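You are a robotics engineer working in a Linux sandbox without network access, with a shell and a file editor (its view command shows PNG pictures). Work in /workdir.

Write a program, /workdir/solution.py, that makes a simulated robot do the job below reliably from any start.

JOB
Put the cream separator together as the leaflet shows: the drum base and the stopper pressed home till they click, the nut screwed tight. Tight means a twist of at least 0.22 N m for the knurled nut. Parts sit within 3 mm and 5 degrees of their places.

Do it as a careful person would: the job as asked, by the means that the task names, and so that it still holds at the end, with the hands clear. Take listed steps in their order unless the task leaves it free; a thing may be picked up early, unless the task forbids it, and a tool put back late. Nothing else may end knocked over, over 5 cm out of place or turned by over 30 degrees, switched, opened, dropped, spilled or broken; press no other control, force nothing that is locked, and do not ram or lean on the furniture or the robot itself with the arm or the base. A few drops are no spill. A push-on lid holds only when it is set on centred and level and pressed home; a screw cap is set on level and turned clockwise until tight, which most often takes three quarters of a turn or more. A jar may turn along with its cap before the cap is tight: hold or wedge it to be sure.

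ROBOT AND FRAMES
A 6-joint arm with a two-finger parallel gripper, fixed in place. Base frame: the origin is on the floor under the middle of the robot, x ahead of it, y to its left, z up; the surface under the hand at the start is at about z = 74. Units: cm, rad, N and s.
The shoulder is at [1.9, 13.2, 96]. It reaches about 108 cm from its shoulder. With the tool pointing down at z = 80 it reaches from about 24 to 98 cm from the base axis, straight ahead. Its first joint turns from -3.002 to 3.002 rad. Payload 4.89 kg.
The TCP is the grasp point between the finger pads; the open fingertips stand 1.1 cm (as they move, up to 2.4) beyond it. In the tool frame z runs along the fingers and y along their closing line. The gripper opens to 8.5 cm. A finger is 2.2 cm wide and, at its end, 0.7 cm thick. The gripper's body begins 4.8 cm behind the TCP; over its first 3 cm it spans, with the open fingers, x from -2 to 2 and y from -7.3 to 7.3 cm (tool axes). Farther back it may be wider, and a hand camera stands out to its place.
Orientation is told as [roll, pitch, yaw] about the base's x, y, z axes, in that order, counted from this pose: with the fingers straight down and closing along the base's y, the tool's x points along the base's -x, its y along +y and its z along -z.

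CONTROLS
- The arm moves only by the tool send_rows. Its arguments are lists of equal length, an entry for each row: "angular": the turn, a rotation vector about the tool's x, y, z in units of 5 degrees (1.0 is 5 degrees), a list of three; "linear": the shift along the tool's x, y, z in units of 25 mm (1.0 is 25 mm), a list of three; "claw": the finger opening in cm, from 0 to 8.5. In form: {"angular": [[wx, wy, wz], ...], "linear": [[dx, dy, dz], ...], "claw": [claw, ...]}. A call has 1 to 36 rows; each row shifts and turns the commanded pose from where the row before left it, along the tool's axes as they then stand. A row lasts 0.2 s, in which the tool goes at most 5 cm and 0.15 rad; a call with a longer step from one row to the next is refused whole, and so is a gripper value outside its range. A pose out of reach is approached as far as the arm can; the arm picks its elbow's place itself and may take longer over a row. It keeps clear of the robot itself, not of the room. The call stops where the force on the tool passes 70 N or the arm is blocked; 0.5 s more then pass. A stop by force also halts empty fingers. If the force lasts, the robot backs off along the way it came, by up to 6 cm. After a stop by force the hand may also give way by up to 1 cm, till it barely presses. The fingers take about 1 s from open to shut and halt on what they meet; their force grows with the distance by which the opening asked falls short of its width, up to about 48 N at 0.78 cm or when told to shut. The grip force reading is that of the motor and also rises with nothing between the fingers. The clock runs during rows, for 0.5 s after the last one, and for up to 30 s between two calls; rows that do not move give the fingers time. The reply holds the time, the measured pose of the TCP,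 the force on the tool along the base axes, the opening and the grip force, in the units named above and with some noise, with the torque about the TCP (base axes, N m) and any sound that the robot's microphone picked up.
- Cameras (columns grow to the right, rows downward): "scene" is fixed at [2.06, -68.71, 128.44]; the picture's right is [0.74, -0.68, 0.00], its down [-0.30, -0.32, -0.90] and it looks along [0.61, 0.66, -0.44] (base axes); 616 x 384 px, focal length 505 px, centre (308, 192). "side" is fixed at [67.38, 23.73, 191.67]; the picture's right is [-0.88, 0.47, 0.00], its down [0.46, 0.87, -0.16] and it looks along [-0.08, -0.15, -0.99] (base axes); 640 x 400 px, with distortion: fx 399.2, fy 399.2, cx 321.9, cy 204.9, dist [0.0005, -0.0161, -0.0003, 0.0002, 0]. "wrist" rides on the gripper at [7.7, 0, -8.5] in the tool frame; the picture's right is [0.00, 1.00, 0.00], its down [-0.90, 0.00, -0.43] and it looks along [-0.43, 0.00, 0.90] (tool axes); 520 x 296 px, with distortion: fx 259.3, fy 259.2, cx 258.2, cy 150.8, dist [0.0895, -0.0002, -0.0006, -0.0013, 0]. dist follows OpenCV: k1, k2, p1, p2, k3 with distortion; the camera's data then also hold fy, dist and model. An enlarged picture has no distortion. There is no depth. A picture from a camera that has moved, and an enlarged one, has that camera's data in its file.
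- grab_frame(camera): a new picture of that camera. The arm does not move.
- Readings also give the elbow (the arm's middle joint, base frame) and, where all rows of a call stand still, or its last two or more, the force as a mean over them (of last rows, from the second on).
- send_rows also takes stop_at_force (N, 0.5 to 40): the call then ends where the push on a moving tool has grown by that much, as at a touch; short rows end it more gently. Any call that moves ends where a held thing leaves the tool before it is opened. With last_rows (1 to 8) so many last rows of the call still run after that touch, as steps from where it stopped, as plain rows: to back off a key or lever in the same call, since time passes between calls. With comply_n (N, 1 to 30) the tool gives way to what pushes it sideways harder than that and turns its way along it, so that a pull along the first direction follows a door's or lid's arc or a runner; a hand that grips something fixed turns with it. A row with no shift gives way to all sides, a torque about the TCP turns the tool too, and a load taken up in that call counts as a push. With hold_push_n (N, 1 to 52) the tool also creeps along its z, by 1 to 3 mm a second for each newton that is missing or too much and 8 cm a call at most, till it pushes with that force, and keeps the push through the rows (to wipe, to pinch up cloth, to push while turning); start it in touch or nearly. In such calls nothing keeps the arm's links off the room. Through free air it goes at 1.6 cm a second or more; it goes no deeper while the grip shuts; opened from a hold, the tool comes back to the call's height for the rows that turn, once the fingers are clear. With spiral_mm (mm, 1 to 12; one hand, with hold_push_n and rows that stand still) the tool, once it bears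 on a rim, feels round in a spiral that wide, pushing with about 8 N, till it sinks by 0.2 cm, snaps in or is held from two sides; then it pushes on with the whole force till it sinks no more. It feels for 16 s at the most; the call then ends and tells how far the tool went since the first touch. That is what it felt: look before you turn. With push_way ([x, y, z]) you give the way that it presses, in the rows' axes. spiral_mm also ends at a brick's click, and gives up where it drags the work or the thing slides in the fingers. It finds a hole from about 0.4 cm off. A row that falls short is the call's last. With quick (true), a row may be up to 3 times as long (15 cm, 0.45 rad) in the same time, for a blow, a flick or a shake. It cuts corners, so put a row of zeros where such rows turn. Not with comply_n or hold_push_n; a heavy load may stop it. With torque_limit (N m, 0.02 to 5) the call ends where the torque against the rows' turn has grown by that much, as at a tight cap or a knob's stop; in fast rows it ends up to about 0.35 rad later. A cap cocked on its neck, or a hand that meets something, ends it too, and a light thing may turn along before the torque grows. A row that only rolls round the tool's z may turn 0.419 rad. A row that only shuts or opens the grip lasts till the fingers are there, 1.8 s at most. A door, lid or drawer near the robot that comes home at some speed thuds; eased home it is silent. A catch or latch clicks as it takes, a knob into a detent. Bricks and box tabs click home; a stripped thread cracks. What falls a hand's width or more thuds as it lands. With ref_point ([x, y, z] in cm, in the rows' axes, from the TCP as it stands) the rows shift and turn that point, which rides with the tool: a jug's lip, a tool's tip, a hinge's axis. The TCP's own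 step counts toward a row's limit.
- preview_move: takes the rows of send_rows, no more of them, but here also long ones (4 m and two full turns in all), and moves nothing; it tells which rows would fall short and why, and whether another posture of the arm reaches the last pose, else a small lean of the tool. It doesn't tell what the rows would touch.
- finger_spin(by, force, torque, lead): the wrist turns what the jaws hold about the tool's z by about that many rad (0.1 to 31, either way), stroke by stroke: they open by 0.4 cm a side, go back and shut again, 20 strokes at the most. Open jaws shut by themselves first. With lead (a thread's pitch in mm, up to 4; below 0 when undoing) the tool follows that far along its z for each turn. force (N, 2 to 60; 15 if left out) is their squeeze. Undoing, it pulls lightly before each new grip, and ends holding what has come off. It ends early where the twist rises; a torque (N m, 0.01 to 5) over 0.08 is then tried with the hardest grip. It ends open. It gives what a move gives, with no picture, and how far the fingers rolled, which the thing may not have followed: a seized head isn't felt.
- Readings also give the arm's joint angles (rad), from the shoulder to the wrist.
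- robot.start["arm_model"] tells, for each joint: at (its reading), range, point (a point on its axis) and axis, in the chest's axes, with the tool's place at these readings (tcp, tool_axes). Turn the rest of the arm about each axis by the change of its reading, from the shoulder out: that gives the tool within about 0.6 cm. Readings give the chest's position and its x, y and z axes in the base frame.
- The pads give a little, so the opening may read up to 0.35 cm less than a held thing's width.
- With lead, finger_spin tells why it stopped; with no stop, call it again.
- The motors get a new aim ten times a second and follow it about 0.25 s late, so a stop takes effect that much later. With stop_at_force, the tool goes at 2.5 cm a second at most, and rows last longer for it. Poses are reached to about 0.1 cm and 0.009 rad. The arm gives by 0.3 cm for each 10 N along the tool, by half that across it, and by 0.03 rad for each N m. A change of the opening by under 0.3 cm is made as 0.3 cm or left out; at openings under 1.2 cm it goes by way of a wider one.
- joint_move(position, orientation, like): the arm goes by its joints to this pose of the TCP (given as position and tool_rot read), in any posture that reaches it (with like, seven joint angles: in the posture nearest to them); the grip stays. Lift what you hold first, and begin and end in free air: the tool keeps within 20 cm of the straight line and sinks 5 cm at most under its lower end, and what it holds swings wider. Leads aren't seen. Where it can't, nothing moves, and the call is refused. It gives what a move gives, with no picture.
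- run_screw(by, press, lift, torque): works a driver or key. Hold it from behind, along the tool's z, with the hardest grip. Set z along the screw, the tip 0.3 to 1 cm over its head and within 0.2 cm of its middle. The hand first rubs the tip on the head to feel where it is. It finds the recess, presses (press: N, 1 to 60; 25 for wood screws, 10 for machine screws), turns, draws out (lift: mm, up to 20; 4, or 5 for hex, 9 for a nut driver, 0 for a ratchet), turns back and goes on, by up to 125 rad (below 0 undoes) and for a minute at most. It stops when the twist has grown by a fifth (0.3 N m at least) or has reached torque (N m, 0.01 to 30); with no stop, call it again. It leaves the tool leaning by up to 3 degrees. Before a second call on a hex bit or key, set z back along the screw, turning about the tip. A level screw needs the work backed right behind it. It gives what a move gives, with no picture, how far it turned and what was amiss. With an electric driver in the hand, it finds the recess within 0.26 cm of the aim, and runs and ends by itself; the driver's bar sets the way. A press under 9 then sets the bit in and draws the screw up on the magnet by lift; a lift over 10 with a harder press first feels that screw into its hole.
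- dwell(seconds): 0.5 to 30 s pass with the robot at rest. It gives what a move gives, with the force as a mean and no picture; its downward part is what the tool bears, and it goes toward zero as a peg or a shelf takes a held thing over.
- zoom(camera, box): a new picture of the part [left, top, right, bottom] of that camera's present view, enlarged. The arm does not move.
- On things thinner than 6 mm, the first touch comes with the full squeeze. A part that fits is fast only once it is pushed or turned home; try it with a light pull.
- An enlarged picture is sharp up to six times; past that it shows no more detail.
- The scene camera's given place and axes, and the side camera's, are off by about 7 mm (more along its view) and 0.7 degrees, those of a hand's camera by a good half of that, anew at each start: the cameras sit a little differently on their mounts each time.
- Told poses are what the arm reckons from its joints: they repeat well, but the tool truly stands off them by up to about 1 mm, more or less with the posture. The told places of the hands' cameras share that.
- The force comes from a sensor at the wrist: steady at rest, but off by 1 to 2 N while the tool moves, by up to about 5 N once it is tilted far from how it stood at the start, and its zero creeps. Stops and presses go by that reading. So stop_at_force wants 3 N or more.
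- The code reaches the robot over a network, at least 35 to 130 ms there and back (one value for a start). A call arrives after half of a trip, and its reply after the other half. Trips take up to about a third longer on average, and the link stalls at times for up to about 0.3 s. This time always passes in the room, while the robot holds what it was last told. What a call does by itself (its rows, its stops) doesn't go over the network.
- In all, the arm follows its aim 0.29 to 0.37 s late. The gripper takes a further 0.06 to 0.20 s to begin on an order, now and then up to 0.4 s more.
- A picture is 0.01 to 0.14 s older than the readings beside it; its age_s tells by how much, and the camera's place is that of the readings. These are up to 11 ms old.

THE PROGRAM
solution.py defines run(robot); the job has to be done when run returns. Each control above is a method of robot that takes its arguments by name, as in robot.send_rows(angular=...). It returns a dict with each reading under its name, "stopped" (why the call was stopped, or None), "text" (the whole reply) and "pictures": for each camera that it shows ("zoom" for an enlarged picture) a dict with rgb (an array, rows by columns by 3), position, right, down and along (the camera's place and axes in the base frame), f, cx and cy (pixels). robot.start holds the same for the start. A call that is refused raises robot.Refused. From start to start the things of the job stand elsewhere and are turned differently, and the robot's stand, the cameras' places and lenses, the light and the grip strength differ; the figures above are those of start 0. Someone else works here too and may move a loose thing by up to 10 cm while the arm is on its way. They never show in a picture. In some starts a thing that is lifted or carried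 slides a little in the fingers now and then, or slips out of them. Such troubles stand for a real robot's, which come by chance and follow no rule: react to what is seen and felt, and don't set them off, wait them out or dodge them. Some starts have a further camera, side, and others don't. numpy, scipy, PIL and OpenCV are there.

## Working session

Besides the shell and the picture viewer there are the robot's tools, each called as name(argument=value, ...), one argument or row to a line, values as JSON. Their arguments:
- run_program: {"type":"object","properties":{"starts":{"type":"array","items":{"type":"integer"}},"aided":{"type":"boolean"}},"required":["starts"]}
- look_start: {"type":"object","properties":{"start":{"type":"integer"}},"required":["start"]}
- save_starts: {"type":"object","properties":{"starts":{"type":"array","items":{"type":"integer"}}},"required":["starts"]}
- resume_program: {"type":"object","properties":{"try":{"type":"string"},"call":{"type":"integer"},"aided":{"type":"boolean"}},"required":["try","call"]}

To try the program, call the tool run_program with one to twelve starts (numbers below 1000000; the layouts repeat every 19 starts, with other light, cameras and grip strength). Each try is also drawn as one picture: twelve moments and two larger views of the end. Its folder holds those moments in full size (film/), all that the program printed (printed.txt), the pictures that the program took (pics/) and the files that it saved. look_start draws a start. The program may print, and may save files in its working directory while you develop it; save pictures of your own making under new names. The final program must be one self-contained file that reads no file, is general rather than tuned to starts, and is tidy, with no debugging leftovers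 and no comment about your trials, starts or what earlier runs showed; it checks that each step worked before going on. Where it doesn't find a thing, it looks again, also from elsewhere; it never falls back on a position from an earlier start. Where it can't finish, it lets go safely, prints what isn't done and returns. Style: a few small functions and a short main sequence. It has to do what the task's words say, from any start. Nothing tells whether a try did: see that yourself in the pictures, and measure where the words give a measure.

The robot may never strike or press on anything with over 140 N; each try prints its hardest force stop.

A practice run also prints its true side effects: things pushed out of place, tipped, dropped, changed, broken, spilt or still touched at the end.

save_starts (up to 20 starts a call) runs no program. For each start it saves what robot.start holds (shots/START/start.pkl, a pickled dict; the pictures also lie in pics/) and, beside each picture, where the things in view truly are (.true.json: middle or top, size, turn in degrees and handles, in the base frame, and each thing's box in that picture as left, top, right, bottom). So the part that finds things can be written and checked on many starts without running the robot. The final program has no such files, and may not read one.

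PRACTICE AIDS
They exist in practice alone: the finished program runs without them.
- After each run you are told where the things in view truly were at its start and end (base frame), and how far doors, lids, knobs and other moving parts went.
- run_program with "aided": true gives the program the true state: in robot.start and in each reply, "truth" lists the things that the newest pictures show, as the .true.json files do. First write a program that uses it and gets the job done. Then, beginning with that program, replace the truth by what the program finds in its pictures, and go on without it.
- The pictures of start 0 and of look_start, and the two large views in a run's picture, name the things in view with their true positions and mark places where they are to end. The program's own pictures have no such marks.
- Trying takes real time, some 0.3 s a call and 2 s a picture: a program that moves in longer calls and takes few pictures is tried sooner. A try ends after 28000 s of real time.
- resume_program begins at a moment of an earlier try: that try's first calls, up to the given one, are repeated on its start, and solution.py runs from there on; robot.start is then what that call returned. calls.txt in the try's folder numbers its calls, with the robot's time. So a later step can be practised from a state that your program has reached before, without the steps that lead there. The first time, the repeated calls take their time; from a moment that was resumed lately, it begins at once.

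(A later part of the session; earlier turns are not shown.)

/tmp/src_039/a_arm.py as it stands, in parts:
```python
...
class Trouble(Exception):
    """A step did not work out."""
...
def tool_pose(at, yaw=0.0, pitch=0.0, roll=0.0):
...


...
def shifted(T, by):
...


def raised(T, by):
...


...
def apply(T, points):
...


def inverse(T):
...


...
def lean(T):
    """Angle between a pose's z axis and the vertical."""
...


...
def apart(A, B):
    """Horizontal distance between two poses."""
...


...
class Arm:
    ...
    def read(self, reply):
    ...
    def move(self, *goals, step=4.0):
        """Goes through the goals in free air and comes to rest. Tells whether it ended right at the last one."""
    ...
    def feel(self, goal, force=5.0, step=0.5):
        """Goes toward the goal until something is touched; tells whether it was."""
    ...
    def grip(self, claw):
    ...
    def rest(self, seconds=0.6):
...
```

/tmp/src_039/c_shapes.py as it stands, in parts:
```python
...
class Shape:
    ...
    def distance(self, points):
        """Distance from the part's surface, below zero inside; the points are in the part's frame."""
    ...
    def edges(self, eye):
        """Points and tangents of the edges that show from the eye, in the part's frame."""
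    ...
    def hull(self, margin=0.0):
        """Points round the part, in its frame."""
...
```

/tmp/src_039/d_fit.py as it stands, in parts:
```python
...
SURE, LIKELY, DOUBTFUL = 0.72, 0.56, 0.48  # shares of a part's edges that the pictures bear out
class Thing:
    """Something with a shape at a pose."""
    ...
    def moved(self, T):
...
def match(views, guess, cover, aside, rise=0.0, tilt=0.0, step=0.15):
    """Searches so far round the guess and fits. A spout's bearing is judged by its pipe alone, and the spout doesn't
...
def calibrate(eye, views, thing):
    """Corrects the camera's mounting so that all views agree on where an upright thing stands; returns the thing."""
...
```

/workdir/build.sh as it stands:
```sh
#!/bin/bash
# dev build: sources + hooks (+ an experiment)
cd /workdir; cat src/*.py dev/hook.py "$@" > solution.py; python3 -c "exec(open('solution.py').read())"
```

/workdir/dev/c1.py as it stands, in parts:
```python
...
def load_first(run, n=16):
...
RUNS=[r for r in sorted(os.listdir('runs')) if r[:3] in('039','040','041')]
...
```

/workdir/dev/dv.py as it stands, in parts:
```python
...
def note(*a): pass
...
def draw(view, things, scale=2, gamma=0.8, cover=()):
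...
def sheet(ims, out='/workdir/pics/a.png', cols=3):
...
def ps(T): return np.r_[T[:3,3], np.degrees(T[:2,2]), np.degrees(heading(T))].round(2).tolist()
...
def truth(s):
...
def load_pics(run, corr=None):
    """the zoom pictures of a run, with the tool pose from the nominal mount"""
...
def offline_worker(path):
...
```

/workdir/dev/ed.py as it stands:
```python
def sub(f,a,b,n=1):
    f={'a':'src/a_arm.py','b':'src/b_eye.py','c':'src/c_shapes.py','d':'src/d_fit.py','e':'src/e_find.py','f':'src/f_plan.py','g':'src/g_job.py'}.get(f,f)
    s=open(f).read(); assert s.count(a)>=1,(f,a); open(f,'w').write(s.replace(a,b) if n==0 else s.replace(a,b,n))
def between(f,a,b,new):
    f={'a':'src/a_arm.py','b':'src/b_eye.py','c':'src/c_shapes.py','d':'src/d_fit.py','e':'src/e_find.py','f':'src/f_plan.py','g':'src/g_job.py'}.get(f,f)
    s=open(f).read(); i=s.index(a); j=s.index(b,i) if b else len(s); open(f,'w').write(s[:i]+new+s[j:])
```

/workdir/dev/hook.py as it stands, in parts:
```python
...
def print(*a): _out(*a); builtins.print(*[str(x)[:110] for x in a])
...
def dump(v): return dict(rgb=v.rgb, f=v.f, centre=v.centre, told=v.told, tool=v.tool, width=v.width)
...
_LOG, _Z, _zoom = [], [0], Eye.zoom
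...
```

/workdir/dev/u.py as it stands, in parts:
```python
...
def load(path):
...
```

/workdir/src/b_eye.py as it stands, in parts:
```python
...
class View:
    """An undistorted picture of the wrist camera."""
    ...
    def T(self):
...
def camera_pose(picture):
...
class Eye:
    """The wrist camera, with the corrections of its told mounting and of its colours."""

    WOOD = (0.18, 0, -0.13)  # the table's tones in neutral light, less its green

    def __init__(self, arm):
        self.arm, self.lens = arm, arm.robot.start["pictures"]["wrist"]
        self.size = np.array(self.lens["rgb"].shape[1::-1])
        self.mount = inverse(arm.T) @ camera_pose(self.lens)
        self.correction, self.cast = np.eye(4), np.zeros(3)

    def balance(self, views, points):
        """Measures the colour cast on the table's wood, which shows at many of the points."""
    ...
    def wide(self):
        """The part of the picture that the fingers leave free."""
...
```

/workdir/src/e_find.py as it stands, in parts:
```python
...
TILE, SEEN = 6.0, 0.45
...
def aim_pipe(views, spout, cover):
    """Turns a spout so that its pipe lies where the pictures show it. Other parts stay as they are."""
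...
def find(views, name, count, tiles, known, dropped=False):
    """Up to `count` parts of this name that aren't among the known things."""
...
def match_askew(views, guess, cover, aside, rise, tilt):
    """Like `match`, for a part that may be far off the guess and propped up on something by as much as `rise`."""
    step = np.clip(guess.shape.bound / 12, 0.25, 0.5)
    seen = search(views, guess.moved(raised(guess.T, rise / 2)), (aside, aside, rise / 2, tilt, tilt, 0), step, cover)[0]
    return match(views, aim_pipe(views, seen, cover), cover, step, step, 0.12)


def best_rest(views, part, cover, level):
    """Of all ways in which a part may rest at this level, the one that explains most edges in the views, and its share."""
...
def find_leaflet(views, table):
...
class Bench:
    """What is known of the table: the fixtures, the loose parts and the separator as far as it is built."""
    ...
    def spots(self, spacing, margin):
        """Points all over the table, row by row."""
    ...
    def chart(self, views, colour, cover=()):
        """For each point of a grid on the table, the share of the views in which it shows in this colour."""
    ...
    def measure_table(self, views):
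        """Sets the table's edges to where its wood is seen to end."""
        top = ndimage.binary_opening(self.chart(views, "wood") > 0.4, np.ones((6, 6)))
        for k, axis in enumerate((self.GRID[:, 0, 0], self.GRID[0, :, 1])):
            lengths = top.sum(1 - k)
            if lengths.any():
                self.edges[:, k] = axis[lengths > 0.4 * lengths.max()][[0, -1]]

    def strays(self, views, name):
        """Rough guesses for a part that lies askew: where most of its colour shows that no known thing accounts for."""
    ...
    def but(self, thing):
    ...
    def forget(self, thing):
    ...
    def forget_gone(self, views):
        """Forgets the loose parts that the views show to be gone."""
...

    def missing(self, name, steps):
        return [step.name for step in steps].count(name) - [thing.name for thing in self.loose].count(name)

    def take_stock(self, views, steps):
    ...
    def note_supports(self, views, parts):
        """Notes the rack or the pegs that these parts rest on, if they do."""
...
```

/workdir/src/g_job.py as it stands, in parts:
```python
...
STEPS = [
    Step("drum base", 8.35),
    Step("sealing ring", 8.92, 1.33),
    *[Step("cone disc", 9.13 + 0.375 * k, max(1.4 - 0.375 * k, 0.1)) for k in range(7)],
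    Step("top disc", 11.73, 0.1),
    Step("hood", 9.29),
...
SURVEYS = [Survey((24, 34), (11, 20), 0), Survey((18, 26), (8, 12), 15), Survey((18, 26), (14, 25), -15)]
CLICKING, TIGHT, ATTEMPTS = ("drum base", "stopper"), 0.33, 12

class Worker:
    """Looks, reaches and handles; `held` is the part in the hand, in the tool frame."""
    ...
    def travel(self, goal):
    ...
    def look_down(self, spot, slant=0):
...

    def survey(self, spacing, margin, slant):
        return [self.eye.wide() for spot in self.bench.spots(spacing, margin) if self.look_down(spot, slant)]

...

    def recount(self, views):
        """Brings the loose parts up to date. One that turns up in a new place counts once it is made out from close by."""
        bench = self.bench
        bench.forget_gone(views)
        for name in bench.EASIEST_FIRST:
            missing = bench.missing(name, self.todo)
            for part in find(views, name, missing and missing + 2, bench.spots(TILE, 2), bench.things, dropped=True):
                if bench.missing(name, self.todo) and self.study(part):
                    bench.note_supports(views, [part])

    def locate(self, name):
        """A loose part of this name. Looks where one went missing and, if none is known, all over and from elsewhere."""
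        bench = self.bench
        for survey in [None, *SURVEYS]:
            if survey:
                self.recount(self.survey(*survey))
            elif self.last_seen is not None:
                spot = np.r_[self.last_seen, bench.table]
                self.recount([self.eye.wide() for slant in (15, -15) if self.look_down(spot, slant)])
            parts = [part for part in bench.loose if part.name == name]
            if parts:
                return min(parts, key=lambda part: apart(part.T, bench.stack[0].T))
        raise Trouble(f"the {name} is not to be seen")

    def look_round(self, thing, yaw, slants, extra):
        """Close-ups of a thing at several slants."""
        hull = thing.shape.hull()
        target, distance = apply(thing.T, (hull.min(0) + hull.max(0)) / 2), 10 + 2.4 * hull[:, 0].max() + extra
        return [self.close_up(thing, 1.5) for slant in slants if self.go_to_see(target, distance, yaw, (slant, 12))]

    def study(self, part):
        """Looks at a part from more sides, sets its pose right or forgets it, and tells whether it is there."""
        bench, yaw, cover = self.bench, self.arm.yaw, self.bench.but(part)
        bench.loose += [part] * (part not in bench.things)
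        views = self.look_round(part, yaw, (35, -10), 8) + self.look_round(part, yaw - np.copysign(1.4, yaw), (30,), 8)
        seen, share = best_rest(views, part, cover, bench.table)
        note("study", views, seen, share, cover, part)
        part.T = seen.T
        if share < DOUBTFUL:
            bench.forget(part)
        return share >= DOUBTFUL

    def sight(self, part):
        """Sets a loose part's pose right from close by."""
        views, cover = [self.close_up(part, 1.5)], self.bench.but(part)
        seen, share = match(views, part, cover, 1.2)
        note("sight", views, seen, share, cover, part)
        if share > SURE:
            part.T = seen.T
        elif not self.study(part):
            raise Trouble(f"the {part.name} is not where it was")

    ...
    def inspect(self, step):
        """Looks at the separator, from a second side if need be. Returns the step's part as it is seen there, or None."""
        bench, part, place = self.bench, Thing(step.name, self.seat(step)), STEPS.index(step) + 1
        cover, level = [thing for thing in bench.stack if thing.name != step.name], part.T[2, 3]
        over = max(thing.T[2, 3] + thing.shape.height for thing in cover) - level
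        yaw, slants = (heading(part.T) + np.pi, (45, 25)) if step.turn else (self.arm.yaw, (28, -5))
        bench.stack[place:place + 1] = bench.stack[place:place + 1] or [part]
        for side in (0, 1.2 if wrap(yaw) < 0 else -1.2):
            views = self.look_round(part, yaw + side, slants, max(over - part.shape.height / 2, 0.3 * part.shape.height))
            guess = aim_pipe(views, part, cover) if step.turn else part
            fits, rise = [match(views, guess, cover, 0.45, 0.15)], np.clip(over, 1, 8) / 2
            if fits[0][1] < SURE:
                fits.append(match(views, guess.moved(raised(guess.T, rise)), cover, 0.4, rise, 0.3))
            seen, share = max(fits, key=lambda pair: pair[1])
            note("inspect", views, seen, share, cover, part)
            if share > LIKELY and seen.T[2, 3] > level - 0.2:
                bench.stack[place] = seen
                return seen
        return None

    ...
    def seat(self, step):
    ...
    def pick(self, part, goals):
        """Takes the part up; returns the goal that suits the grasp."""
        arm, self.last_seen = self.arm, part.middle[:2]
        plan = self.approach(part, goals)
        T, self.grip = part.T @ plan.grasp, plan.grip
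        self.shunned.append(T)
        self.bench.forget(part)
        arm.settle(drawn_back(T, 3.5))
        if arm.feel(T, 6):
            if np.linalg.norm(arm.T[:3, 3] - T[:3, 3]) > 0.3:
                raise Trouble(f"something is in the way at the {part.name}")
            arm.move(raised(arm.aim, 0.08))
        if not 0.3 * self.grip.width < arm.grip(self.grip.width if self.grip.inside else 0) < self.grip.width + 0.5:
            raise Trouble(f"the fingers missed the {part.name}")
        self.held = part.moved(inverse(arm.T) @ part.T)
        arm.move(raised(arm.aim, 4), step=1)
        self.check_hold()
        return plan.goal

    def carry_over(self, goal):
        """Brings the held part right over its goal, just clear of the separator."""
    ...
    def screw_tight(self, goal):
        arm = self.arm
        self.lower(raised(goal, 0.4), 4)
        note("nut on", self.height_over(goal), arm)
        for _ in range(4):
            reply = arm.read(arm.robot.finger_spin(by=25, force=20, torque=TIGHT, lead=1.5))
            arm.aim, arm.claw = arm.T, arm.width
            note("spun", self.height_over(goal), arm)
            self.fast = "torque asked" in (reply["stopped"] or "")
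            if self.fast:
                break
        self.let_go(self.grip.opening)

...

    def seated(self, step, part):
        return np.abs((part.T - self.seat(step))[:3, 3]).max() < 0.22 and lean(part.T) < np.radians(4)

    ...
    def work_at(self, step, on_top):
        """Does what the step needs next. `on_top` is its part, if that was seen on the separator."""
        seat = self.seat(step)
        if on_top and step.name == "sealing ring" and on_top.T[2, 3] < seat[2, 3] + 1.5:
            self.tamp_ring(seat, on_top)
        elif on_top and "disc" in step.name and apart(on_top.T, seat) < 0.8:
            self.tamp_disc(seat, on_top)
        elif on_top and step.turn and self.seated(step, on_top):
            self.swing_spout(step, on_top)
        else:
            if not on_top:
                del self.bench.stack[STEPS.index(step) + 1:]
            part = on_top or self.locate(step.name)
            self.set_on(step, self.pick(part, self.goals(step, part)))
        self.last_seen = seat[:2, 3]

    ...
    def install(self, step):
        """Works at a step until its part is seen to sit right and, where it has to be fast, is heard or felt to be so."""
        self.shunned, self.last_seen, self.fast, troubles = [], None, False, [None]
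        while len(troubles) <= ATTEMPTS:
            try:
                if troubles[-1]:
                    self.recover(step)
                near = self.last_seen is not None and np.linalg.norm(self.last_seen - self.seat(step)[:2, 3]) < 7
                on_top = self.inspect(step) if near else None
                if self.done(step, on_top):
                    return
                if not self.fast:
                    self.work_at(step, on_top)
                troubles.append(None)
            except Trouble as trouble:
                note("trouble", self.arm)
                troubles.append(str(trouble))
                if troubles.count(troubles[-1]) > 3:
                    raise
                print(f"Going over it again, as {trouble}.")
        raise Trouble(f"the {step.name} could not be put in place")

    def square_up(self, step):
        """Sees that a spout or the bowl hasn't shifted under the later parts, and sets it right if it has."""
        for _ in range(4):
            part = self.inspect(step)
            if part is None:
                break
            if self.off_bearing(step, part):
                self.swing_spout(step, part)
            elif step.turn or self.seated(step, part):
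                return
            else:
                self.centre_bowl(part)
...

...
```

View /workdir/pics/a.png

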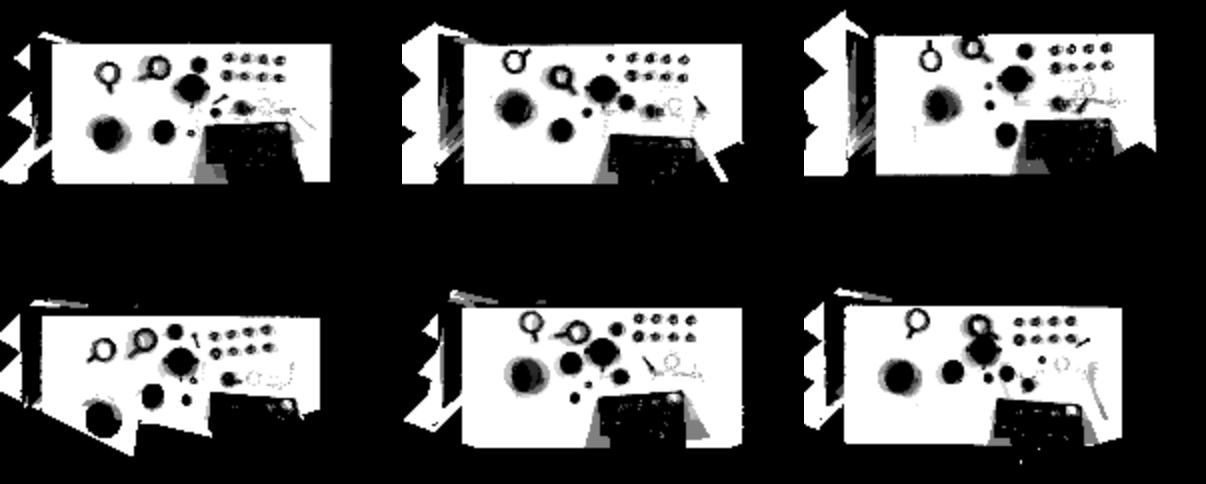

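```bash
cd /workdir && cat > /tmp/e.py <<'EOF'
exec(open('dev/ed.py').read())
sub('b','WOOD = (0.18, 0, -0.13)','WOOD = (0.185, 0, -0.16)')
sub('e','''        top = ndimage.binary_opening(self.chart(views, "wood") > 0.4, np.ones((6, 6)))
''','''        patches = ndimage.label(ndimage.binary_opening(self.chart(views, "wood") > 0.4, np.ones((3, 3))))[0]
        top = patches == 1 + np.bincount(patches.ravel(), minlength=2)[1:].argmax()
''')
between('g','    def recount(self, views):','    def look_round(','''    def recount(self, views):
        """Brings the loose parts up to date. One that turns up in a new place counts once it is made out from close by."""
        bench = self.bench
        bench.forget_gone(views)
        for name in bench.EASIEST_FIRST:
            missing = bench.missing(name, self.todo)
            for part in find(views, name, missing and missing + 2, bench.spots(TILE, 2), bench.things, dropped=True):
                if bench.missing(name, self.todo) and self.study(part):
                    bench.note_supports(views, [part])

    def locate(self, step):
        """A loose part for the step. Looks where one went missing and, if none is known, all over and from elsewhere;
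        then for one that lies askew, and last for one that has come to lie on the separator."""
        def parts():
            return [part for part in bench.loose if part.name == step.name]
        bench = self.bench
        for survey in [None, *SURVEYS]:
            if survey or self.last_seen is not None:
                views = self.survey(*survey) if survey else self.look_about(np.r_[self.last_seen, bench.table])
                self.recount(views)
                if not parts():
                    any(self.study(guess, LIKELY) for guess in bench.strays(views, step.name))
            if survey and not parts():
                self.study(Thing(step.name, self.seat(step)), LIKELY)
            if parts():
                return min(parts(), key=lambda part: apart(part.T, bench.stack[0].T))
        raise Trouble(f"the {step.name} is not to be seen")

''')
sub('g','''    def survey(self, spacing''','''    def look_about(self, spot):
        return [self.eye.wide() for slant in (15, -15) if self.look_down(spot, slant)]

    def survey(self, spacing''')
between('g','    def study(self, part):','    def sight(','''    def study(self, part, enough=DOUBTFUL):
        """Looks at a part from more sides, sets its pose right or forgets it, and tells whether it is there."""
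        bench, yaw, cover = self.bench, self.arm.yaw, self.bench.but(part)
        bench.loose += [part] * (part not in bench.things)
        views = self.look_round(part, yaw, (35, -10), 8) + self.look_round(part, yaw - np.copysign(1.4, yaw), (30,), 8)
        foot = apply(part.T, part.shape.hull())[:, 2].min()
        seen, share = best_rest(views, part, cover, foot if foot > bench.table + 6 else bench.table)
        note("study", views, seen, share, cover, part)
        part.T, there = seen.T, share >= enough and not bench.taken(seen, part)
        if not there:
            bench.forget(part)
        return there

''')
sub('e','''    def missing(self, name, steps):''','''    def taken(self, thing, but):
        """Whether another thing fills much of this one's place."""
        points = apply(thing.T, thing.shape.skin)
        return any(np.mean(other.distance(points) < 0.1) > 0.5 for other in self.but(but) if other.shape.colour)

    def missing(self, name, steps):''')
sub('g','''            guess = aim_pipe(views, part, cover) if step.turn else part
            fits, rise = [match(views, guess, cover, 0.45, 0.15)], np.clip(over, 1, 8) / 2
            if fits[0][1] < SURE:
                fits.append(match(views, guess.moved(raised(guess.T, rise)), cover, 0.4, rise, 0.3))
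''','''            guess, rise = aim_pipe(views, part, cover), np.clip(over, 1, 8)
            fits = [match(views, guess, cover, 0.45, 0.15)]
            if fits[0][1] < SURE:
                fits.append(match(views, guess.moved(raised(guess.T, rise / 2)), cover, 0.4, rise / 2, 0.3))
                fits.append(match_askew(views, guess, cover, 1.8, rise, 0.3))
''')
sub('g','self.locate(step.name)','self.locate(step)')
sub('g','''        if arm.feel(T, 6):
            if np.linalg.norm(arm.T[:3, 3] - T[:3, 3]) > 0.3:
                raise Trouble(f"something is in the way at the {part.name}")
            arm.move(raised(arm.aim, 0.08))
''','''        touched = arm.feel(T, 6)
        if np.linalg.norm(arm.T[:3, 3] - T[:3, 3]) > (0.3 if touched else 0.6):
            raise Trouble(f"the fingers don't get to the {part.name}")
        if touched:
            arm.move(raised(arm.aim, 0.08))
''')
sub('g','''        return np.abs((part.T - self.seat(step))[:3, 3]).max() < 0.22 and lean(part.T) < np.radians(4)''',
'''        return np.linalg.norm((part.T - self.seat(step))[:3, 3]) < 0.24 and lean(part.T) < np.radians(4)''')
sub('g','("drum base", "stopper"), 0.33, 12','("drum base", "stopper"), 0.33, 20')
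sub('g','''                if troubles.count(troubles[-1]) > 3:''','''                if troubles[-4:].count(troubles[-1]) == 4 and not self.held:''')
EOF
python3 /tmp/e.py; grep -h "inspect" runs/0[34]*/notes.txt | sed 's/^#[0-9]* inspect //' | python3 -c "
import sys,re,numpy as np,collections
D=collections.defaultdict(list)
for l in sys.stdin:
    m=re.match(r'(.*) ([01]\.\d+) d (\[.*?\])',l)
    if float(m[2])>.72:
        d=eval(m[3])
        if np.linalg.norm(d)<.4: D[m[1]].append(d)
for k,v in D.items():
    v=np.array(v); print(k,len(v),'h',np.percentile(np.hypot(v[:,0],v[:,1]),[50,90,100]).round(2),'z',np.percentile(v[:,2],[0,10,50,90,100]).round(2),'n>.24',(np.linalg.norm(v,axis=1)>.24).sum())
"
```

```text
drum base 11 h [0.02 0.03 0.04] z [-0.01  0.01  0.05  0.07  0.09] n>.24 0
sealing ring 11 h [0.13 0.15 0.15] z [-0.01  0.01  0.03  0.06  0.08] n>.24 0
cone disc 68 h [0.04 0.09 0.11] z [-0.03  0.02  0.08  0.14  0.21] n>.24 0
top disc 9 h [0.04 0.07 0.09] z [-0.02  0.    0.04  0.14  0.16] n>.24 0
hood 9 h [0.07 0.08 0.1 ] z [0.   0.02 0.06 0.1  0.13] n>.24 0
nut 7 h [0.03 0.04 0.06] z [0.01 0.02 0.04 0.07 0.07] n>.24 0
skim milk spout 11 h [0.09 0.1  0.14] z [-0.03 -0.02  0.01  0.07  0.08] n>.24 0
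cream spout 11 h [0.05 0.1  0.1 ] z [-0.04  0.01  0.03  0.09  0.12] n>.24 0
float chamber 4 h [0.06 0.08 0.08] z [-0.01 -0.01  0.01  0.02  0.02] n>.24 0
float 4 h [0.07 0.08 0.08] z [-0.02 -0.01  0.02  0.04  0.05] n>.24 0
milk bowl 8 h [0.09 0.18 0.19] z [-0.04 -0.03  0.    0.04  0.05] n>.24 0
stopper 4 h [0.2  0.28 0.3 ] z [-0.03 -0.03 -0.    0.02  0.03] n>.24 1
```

```bash
cd /workdir && cat > /tmp/e.py <<'EOF'
exec(open('dev/ed.py').read())
sub('g','''    def seated(self, step, part):
        return np.linalg.norm((part.T - self.seat(step))[:3, 3]) < 0.24 and''','''    def seated(self, step, part, slack=0.24):
        return np.linalg.norm((part.T - self.seat(step))[:3, 3]) < slack and''')
sub('g','''        for _ in range(4):
            part = self.inspect(step)''','''        for slack in (0.14, 0.18, 0.24, 0.24):
            part = self.inspect(step)''')
sub('g','elif step.turn or self.seated(step, part):','elif step.turn or self.seated(step, part, slack):')
EOF
python3 /tmp/e.py; cat > dev/c6.py <<'EOF'
__name__='x'; exec(open('dev/c1.py').read())
w=offline_worker('runs/048_start116/bench.pkl'); b=w.bench; corr=pickle.load(open('runs/048_start116/bench.pkl','rb'))['corr']
views,eye=load_pics('041_start116',corr); eye.WOOD=Eye.WOOD; Eye.balance(eye,views[:2],Bench(74.).spots(1,0))
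names=[int(f.split('/')[-1][:3]) if f.split('/')[-1][3]=='_' else 9999 for f in sorted(glob.glob('runs/041_start116/pics/*_zoom.json'))]
b.loose=[t for t in b.loose if t.name in('float chamber','float','milk bowl','stopper')]; b.stack+=[Thing(s.name,w.seat(s)) for s in STEPS[:13]]
for lo,hi in((365,367),(370,392)):
    vs=[v for v,n in zip(views,names) if lo<=n<=hi]; t=time.time()
    for name in('cream spout','skim milk spout','cone disc','nut','sealing ring','top disc'): print(lo,name,[g.T[:2,3].tolist() for g in b.strays(vs,name)])
    print(time.time()-t)
g=b.strays(vs,'cream spout')[0]; vs=[v for v,n in zip(views,names) if n in(365,367,397,413,415)]; t=time.time()
seen,share=best_rest(vs,g,b.things,b.table); print(ps(seen.T),share,b.taken(seen,None),time.time()-t)
ims=[draw(v,[seen],1,cover=b.things) for v in vs[:3]]
# 112
w=offline_worker('runs/047_start112/bench.pkl'); b=w.bench; corr=pickle.load(open('runs/047_start112/bench.pkl','rb'))['corr']
views,eye=load_pics('041_start112',corr); eye.WOOD=Eye.WOOD; Eye.balance(eye,views[:2],Bench(74.).spots(1,0))
names=[int(f.split('/')[-1][:3]) for f in sorted(glob.glob('runs/041_start112/pics/*_zoom.json'))]
cover=b.stack+[Thing(s.name,w.seat(s)) for s in STEPS[:12]]; part=Thing(STEPS[12].name,w.seat(STEPS[12]))
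for pair in((339,341),(343,345)):
    vs=[v for v,n in zip(views,names) if n in pair]; t=time.time()
    seen,share=match_askew(vs,aim_pipe(vs,part,cover),cover,1.8,8,0.3); print(ps(seen.T),ps(part.T),share,time.time()-t)
    ims+=[draw(v,[seen],1,cover=cover) for v in vs]
sheet(ims[:6])
EOF
python3 dev/c6.py
```

```text
Traceback (most recent call last):
  File "/workdir/dev/c6.py", line 2, in <module>
    w=offline_worker('runs/048_start116/bench.pkl'); b=w.bench; corr=pickle.load(open('runs/048_start116/bench.pkl','rb'))['corr']
  File "<string>", line 60, in offline_worker
FileNotFoundError: [Errno 2] No such file or directory: 'runs/048_start116/bench.pkl'
```

View /workdir/pics/a.png

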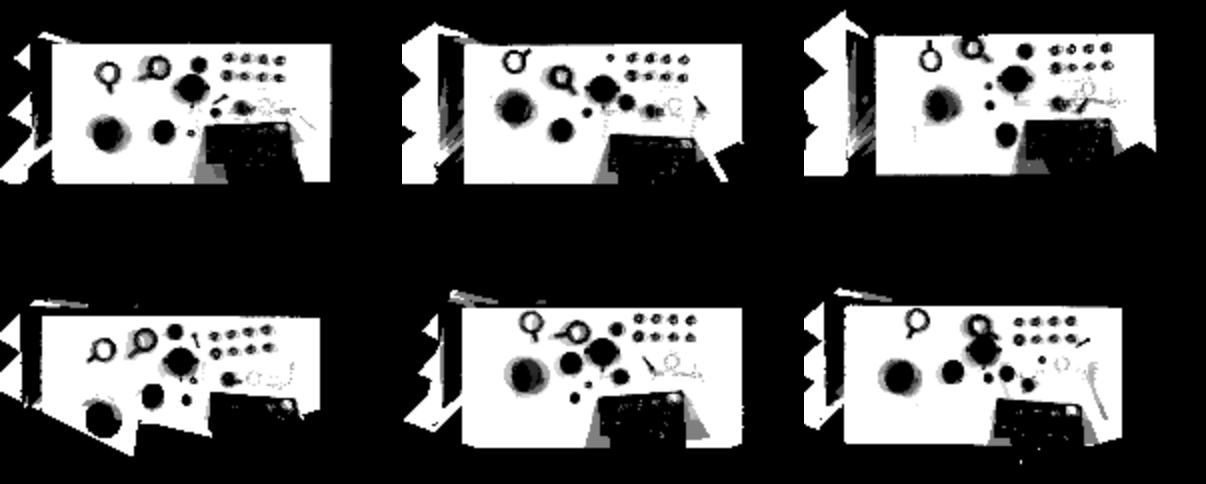

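```bash
cd /workdir && cat > dev/c7.py <<'EOF'
__name__='x'; exec(open('dev/c1.py').read())
def offline_bench(run):
    fs=sorted(glob.glob(f'/workdir/runs/{run}/pics/*_zoom.json'),key=lambda f:int(f.split('/')[-1].split('_')[0]))[:30]
    eye=NS(arm=NS(T=None,width=8.5),correction=np.eye(4),cast=np.zeros(3),WOOD=Eye.WOOD); out=[]
    st=pickle.load(open('/workdir/shots/0/start.pkl','rb')); mount=inverse(tool_pose(st['position'],*st['tool_rot'][::-1]))@camera_pose(st['pictures']['wrist'])
    for f in fs:
        p=json.load(open(f)); p['rgb']=np.array(Image.open(f[:-4]+'png').convert('RGB')); eye.arm.T=camera_pose(p)@inverse(mount); out.append(View(p,eye))
    ov=out[:2]; n=2
    while abs(out[n].f-out[2].f)<2: n+=1
    sv,cl=out[2:n],out[n:n+11]; b=Bench(74.)
    Eye.balance(eye,ov,b.spots(1,0)); b.measure_table(sv+ov); b.fixtures=find_leaflet(sv,b.table)
    b.stack=find(sv,'housing',1,b.spots(TILE,2),b.fixtures); b.stack=[calibrate(eye,cl,b.stack[0])]; b.table=b.stack[0].T[2,3]
    b.take_stock(sv,STEPS); return b,eye
if len(sys.argv)>1:
  for run in RUNS[int(sys.argv[1])::2]:
    t=time.time(); b,eye=offline_bench(run); s=int(run.split('start')[1]); tr=truth(s)
    bad=[(p.name,p.T[:2,3].round()) for p in b.loose if p.name not in('nut','stopper') and not any(n==p.name and apart(T,p.T)<1.2 for n,T in tr)]
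    print(s,len(b.loose),(b.edges-b.stack[0].T[:2,3]).round().ravel(),[x.name for x in b.fixtures if x.name!='peg'],bad,[n for n in b.EASIEST_FIRST if b.missing(n,STEPS)],round(time.time()-t),flush=True)
    pickle.dump(dict(corr=eye.correction,cast=eye.cast,table=b.table,shoulder=np.array([1.9,13.2,96]),**{k:[(t.name,t.T) for t in getattr(b,k)] for k in('fixtures','loose','stack')}),open(f'runs/{run}/bench.pkl','wb'))
EOF
export OMP_NUM_THREADS=1 OPENBLAS_NUM_THREADS=1; (python3 dev/c7.py 0 > /tmp/o0 2>&1 & python3 dev/c7.py 1 > /tmp/o1 2>&1; wait); cat /tmp/o0 /tmp/o1 | cut -c1-220
```

```text
100 18 [-22. -69.  47.  69.] ['leaflet', 'peg board', 'rack'] [] [] 37
102 18 [-21. -69.  48.  70.] ['leaflet', 'peg board', 'rack'] [] [] 38
104 18 [-22. -69.  47.  69.] ['leaflet', 'peg board', 'rack'] [] [] 48
106 18 [-21. -69.  48.  70.] ['leaflet', 'peg board', 'rack'] [] [] 47
108 18 [-22. -69.  47.  69.] ['leaflet', 'peg board', 'rack'] [] [] 42
110 18 [-22. -87.  46.  69.] ['leaflet', 'peg board', 'rack'] [] [] 46
112 18 [-22. -69.  29.  69.] ['leaflet', 'peg board', 'rack'] [] [] 30
114 18 [-21. -69.  47.  69.] ['leaflet', 'peg board', 'rack'] [] [] 45
116 18 [-21. -69.  48.  70.] ['leaflet', 'peg board', 'rack'] [] [] 46
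118 18 [-22. -89.  46.  68.] ['leaflet', 'peg board', 'rack'] [] [] 44
101 18 [-22. -87.  47.  69.] ['leaflet', 'peg board', 'rack'] [] [] 41
103 18 [-21. -88.  48.  70.] ['leaflet', 'peg board', 'rack'] [] [] 44
105 18 [-21. -88.  47.  69.] ['leaflet', 'peg board', 'rack'] [] [] 48
107 18 [-22. -69.  46.  69.] ['leaflet', 'peg board', 'rack'] [] [] 43
109 18 [-21. -69.  48.  69.] ['leaflet', 'peg board', 'rack'] [] [] 46
111 18 [ -21. -104.   47.   69.] ['leaflet', 'peg board', 'rack'] [] [] 49
113 18 [-21. -86.  48.  69.] ['leaflet', 'peg board', 'rack'] [] [] 43
115 18 [-21. -69.  48.  69.] ['leaflet', 'peg board', 'rack'] [] [] 49
117 18 [-21. -69.  48.  70.] ['leaflet', 'peg board', 'rack'] [] [] 39
```

```bash
cd /workdir && cat > /tmp/e.py <<'EOF'
exec(open('dev/ed.py').read())
between('e','        patches = ndimage.label(','    def strays(','''        top = ndimage.binary_opening(self.chart(views, "wood") > 0.4, np.ones((4, 4)))
        for k, axis in enumerate((self.GRID[:, 0, 0], self.GRID[0, :, 1])):
            lengths = top.sum(1 - k)
            stretches = np.cumsum(lengths < 0.17 * lengths.max())
            lengths[stretches != np.bincount(stretches, lengths).argmax()] = 0
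            if lengths.any():
                self.edges[:, k] = axis[lengths > 0.4 * lengths.max()][[0, -1]]

''')
EOF
python3 /tmp/e.py; cat > dev/c8.py <<'EOF'
__name__='x'; exec(open('dev/c1.py').read())
for run in RUNS:
    ov,sv,eye=load_first(run); b=Bench(74.); eye.WOOD=Eye.WOOD
    Eye.balance(eye,ov,b.spots(1,0)); b.measure_table(ov); e0=b.edges.copy(); b.measure_table(ov+sv)
    print(run[-3:],np.int_(np.ptp(e0,axis=0)),np.int_(np.ptp(b.edges,axis=0)),end='; ')
EOF
python3 dev/c8.py; echo; sed -i "s#048_start116/bench#041_start116/bench#g" dev/c6.py; python3 dev/c6.py
```

```text
100 [ 66 139] [ 69 138]; 101 [ 59 140] [ 69 139]; 102 [ 65 139] [ 69 139]; 103 [ 55 138] [ 69 140]; 104 [ 59 138] [ 69 138]; 105 [ 64 138] [ 68 138]; 106 [ 52 139] [ 69 139]; 107 [ 45 139] [ 68 138]; 108 [ 67 138] [ 69 138]; 109 [ 65 136] [ 69 138]; 110 [ 61 139] [ 68 138]; 111 [ 57 138] [ 68 138]; 112 [ 39 138] [ 51 138]; 113 [ 55 139] [ 69 139]; 114 [ 61 138] [ 68 138]; 115 [ 67 138] [ 68 138]; 116 [ 67 137] [ 69 139]; 117 [ 65 139] [ 69 139]; 118 [ 56 138] [ 68 138]; 
365 cream spout [[59.0, -29.0], [55.0, -18.0], [47.0, -27.0]]
365 skim milk spout [[56.0, -6.0]]
365 cone disc [[62.0, -31.0], [56.0, -22.0], [51.0, -27.0]]
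365 nut [[65.0, -6.0]]
365 sealing ring [[59.0, -3.0], [63.0, -9.0], [50.0, -3.0]]
365 top disc [[62.0, -31.0], [55.0, -32.0], [59.0, -25.0]]
0.14735817909240723
370 cream spout [[58.0, -29.0], [67.0, 37.0], [84.0, 0.0]]
370 skim milk spout [[55.0, -11.0]]
370 cone disc [[60.0, -30.0], [67.0, 38.0], [85.0, 1.0]]
370 nut []
370 sealing ring [[72.0, -56.0], [65.0, -55.0], [77.0, -51.0]]
370 top disc [[60.0, -30.0], [85.0, 1.0], [53.0, -31.0]]
1.421293020248413
[55.6, -27.34, 75.06, -13.25, -1.02, -26.61] 0.5406732117812062 False 31.329423427581787
[74.56, -9.68, 82.23, 7.95, 3.84, 106.54] [74.07, -9.96, 81.93, -0.0, 0.0, 109.97] 0.7721297107800176 2.134662389755249
[74.62, -9.76, 82.3, 5.4, 4.59, 108.47] [74.07, -9.96, 81.93, -0.0, 0.0, 109.97] 0.6381118881118881 1.9464433193206787
```

View /workdir/pics/a.png

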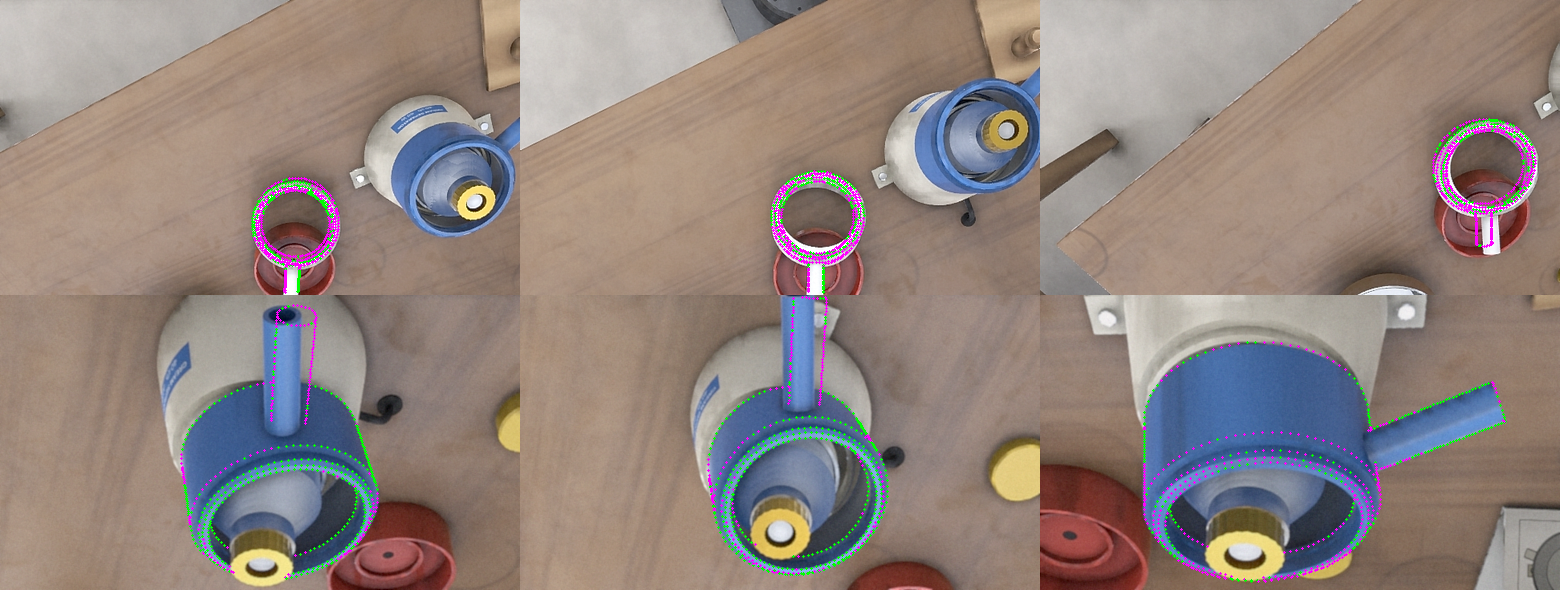

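```bash
cd /workdir && cat > /tmp/e.py <<'EOF'
exec(open('dev/ed.py').read())
sub('e','''    return match(views, aim_pipe(views, seen, cover), cover, step, step, 0.12)
''','''    seen = match(views, aim_pipe(views, seen, cover), cover, step, step, 0.12)[0]
    return match(views, seen, cover, 0.15, 0.15)
''')
EOF
python3 /tmp/e.py; cat > dev/e15.py <<'EOF'

# drops parts on purpose, with the drum left out
DROPS = {"skim milk spout": ("seat", (0.9, 0.5), 1.5), "cream spout": ("float chamber", (-6, 1), 7), "float chamber": ("milk bowl", (-9, 3), 10),
         "float": ("milk bowl", (2, 2), 10), "stopper": ("peg board", (2, 2), 7)}
_set_on = Worker.set_on
def _dropping(self, step, goal):
    if step.name not in DROPS or goal is None:
        return _set_on(self, step, goal)
    where, off, high = DROPS.pop(step.name); arm = self.arm
    if where == "seat":
        self.carry_over(goal); arm.move(shifted(goal, (*off, high)) @ inverse(self.held.T), step=1)
    else:
        at = [t for t in self.bench.things if t.name == where][0].T[:3, 3] + (*off, high)
        now = arm.T @ self.held.T
        self.travel(shifted(arm.aim, at - now[:3, 3]))
    print("DROP", step.name)
    arm.grip(arm.width + 1.5); arm.rest(1); arm.move(raised(arm.aim, 4)); arm.grip(0)
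    raise Trouble("dropped on purpose")
Worker.set_on = _dropping
_bearings = Worker.get_bearings
def _skip(self):
    _bearings(self)
    self.bench.stack += [Thing(s.name, self.seat(s)) for s in STEPS[:12]]
    del self.todo[:12]
Worker.get_bearings = _skip
Bench.missing = lambda self, name, steps: max([step.name for step in steps].count(name) - [thing.name for thing in self.loose].count(name), 0)
EOF
./build.sh dev/e15.py
```

```text
(no output)
```

run_program(
  starts=[113,116],
)

```text
start 113: the program ran to its end; ended at 908 s after 373 calls; force stops 0; side effects: none; picture: runs/049_start113/film.png
truly, at the start (base frame, cm): sealing ring middle [73.5, 34.4, 75.9], turned -103.0 degrees; cone disc middle [53.6, 43.5, 77.1], turned -92.0 degrees; cone disc middle [53.3, 35.0, 77.1], turned -92.0 degrees; cone disc middle [53.0, 26.5, 77.1], turned -92.0 degrees; cone disc middle [52.7, 18.0, 77.1], turned -92.0 degrees; cone disc middle [62.1, 43.2, 77.1], turned -92.0 degrees; cone disc middle [61.8, 34.7, 77.1], turned -92.0 degrees; cone disc middle [61.5, 26.2, 77.1], turned -92.0 degrees; top disc middle [61.2, 17.7, 77.5], turned -92.0 degrees; drum hood middle [57.8, 6.8, 77.0], turned -98.0 degrees; skim milk spout middle [59.8, -15.1, 76.9], turned -81.0 degrees; cream spout middle [56.7, -34.4, 76.1], turned 14.0 degrees; float chamber middle [74.4, -15.6, 75.9], turned -80.0 degrees; yellow float middle [91.8, -13.6, 74.8], turned -41.0 degrees; milk bowl middle [78.6, -36.5, 77.5], turned -115.0 degrees; drum base middle [81.2, 8.8, 77.9], turned -39.0 degrees
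truly, at the end (base frame, cm): sealing ring middle [73.6, 34.4, 75.9], turned -103.0 degrees; cone disc middle [53.6, 43.5, 77.1], turned -92.0 degrees; cone disc middle [53.3, 35.0, 77.1], turned -92.0 degrees; cone disc middle [53.0, 26.5, 77.1], turned -92.0 degrees; cone disc middle [52.7, 18.0, 77.1], turned -92.0 degrees; cone disc middle [62.1, 43.2, 77.1], turned -92.0 degrees; cone disc middle [61.7, 34.8, 77.1], turned -92.0 degrees; cone disc middle [61.5, 26.3, 77.3], turned -83.0 degrees; top disc middle [61.2, 17.7, 77.5], turned -92.0 degrees; drum hood middle [57.8, 6.8, 77.0], turned -98.0 degrees; skim milk spout middle [67.9, 2.6, 84.7], turned 111.0 degrees; cream spout middle [68.3, -2.2, 88.9], turned -113.0 degrees; float chamber middle [69.2, -0.3, 92.1], turned -75.0 degrees; yellow float middle [69.2, -0.2, 92.3], turned -40.0 degrees; milk bowl middle [69.1, -0.3, 96.7], turned -108.0 degrees; drum base middle [81.2, 8.8, 77.9], turned -39.0 degrees
DROP skim milk spout
Going over it again, as dropped on purpose.
Going over it again, as the skim milk spout can only be set on from a better place.
DROP cream spout
Going over it again, as dropped on purpose.
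DROP float chamber
Going over it again, as dropped on purpose.
DROP float
Going over it again, as dropped on purpose.
DROP stopper
Going over it again, as dropped on purpose.
Going over it again, as the stopper can only be set on from a better place.
Stopped, as the cream spout isn't seen to sit right in the end. Not put on: nothing.

start 116: the program ran to its end; ended at 1139 s after 388 calls; force stops 0; side effects: none; picture: runs/049_start116/film.png
truly, at the start (base frame, cm): sealing ring middle [60.7, 22.4, 75.9], turned -88.0 degrees; cone disc middle [41.5, 29.5, 77.1], turned -97.0 degrees; cone disc middle [40.5, 21.0, 77.1], turned -97.0 degrees; cone disc middle [39.5, 12.6, 77.1], turned -97.0 degrees; cone disc middle [38.5, 4.2, 77.1], turned -97.0 degrees; cone disc middle [49.9, 28.5, 77.1], turned -97.0 degrees; cone disc middle [48.9, 20.0, 77.1], turned -97.0 degrees; cone disc middle [47.9, 11.6, 77.1], turned -97.0 degrees; top disc middle [46.9, 3.1, 77.5], turned -97.0 degrees; drum hood middle [65.5, -17.0, 77.0], turned 125.0 degrees; skim milk spout middle [39.1, -14.1, 76.9], turned 131.0 degrees; cream spout middle [44.9, -39.1, 76.1], turned 4.0 degrees; float chamber middle [61.1, -30.1, 75.9], turned 10.0 degrees; yellow float middle [78.7, -23.0, 74.8], turned 49.0 degrees; milk bowl middle [67.4, -48.5, 77.5], turned -25.0 degrees; drum base middle [61.7, 7.3, 77.9], turned -85.0 degrees
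truly, at the end (base frame, cm): sealing ring middle [60.7, 22.4, 75.9], turned -88.0 degrees; cone disc middle [41.5, 29.5, 77.1], turned -97.0 degrees; cone disc middle [40.4, 20.9, 77.1], turned -94.0 degrees; cone disc middle [39.5, 12.6, 77.1], turned -97.0 degrees; cone disc middle [38.5, 4.2, 77.1], turned -97.0 degrees; cone disc middle [50.0, 28.5, 77.1], turned -97.0 degrees; cone disc middle [48.9, 19.9, 77.1], turned -117.0 degrees; cone disc middle [47.9, 11.6, 77.1], turned -97.0 degrees; top disc middle [47.2, 3.0, 77.7], turned -85.0 degrees; drum hood middle [65.5, -17.0, 77.0], turned 125.0 degrees; skim milk spout middle [52.9, -7.2, 84.7], turned 111.0 degrees; cream spout middle [53.2, -12.1, 88.9], turned -109.0 degrees; float chamber middle [53.9, -10.0, 92.1], turned 10.0 degrees; yellow float middle [54.0, -10.0, 92.3], turned 48.0 degrees; milk bowl middle [54.0, -9.9, 96.7], turned -29.0 degrees; drum base middle [61.6, 7.6, 77.9], turned -85.0 degrees
DROP skim milk spout
Going over it again, as dropped on purpose.
Going over it again, as the skim milk spout can only be set on from a better place.
Going over it again, as the cream spout is not where it was.
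DROP cream spout
Going over it again, as dropped on purpose.
DROP float chamber
Going over it again, as dropped on purpose.
DROP float
Going over it again, as dropped on purpose.
DROP stopper
Going over it again, as dropped on purpose.
Going over it again, as there is no room to take the stopper.
Going over it again, as there is no room to take the stopper.
Going over it again, as there is no room to take the stopper.
Stopped, as there is no room to take the stopper. Not put on: stopper.
```

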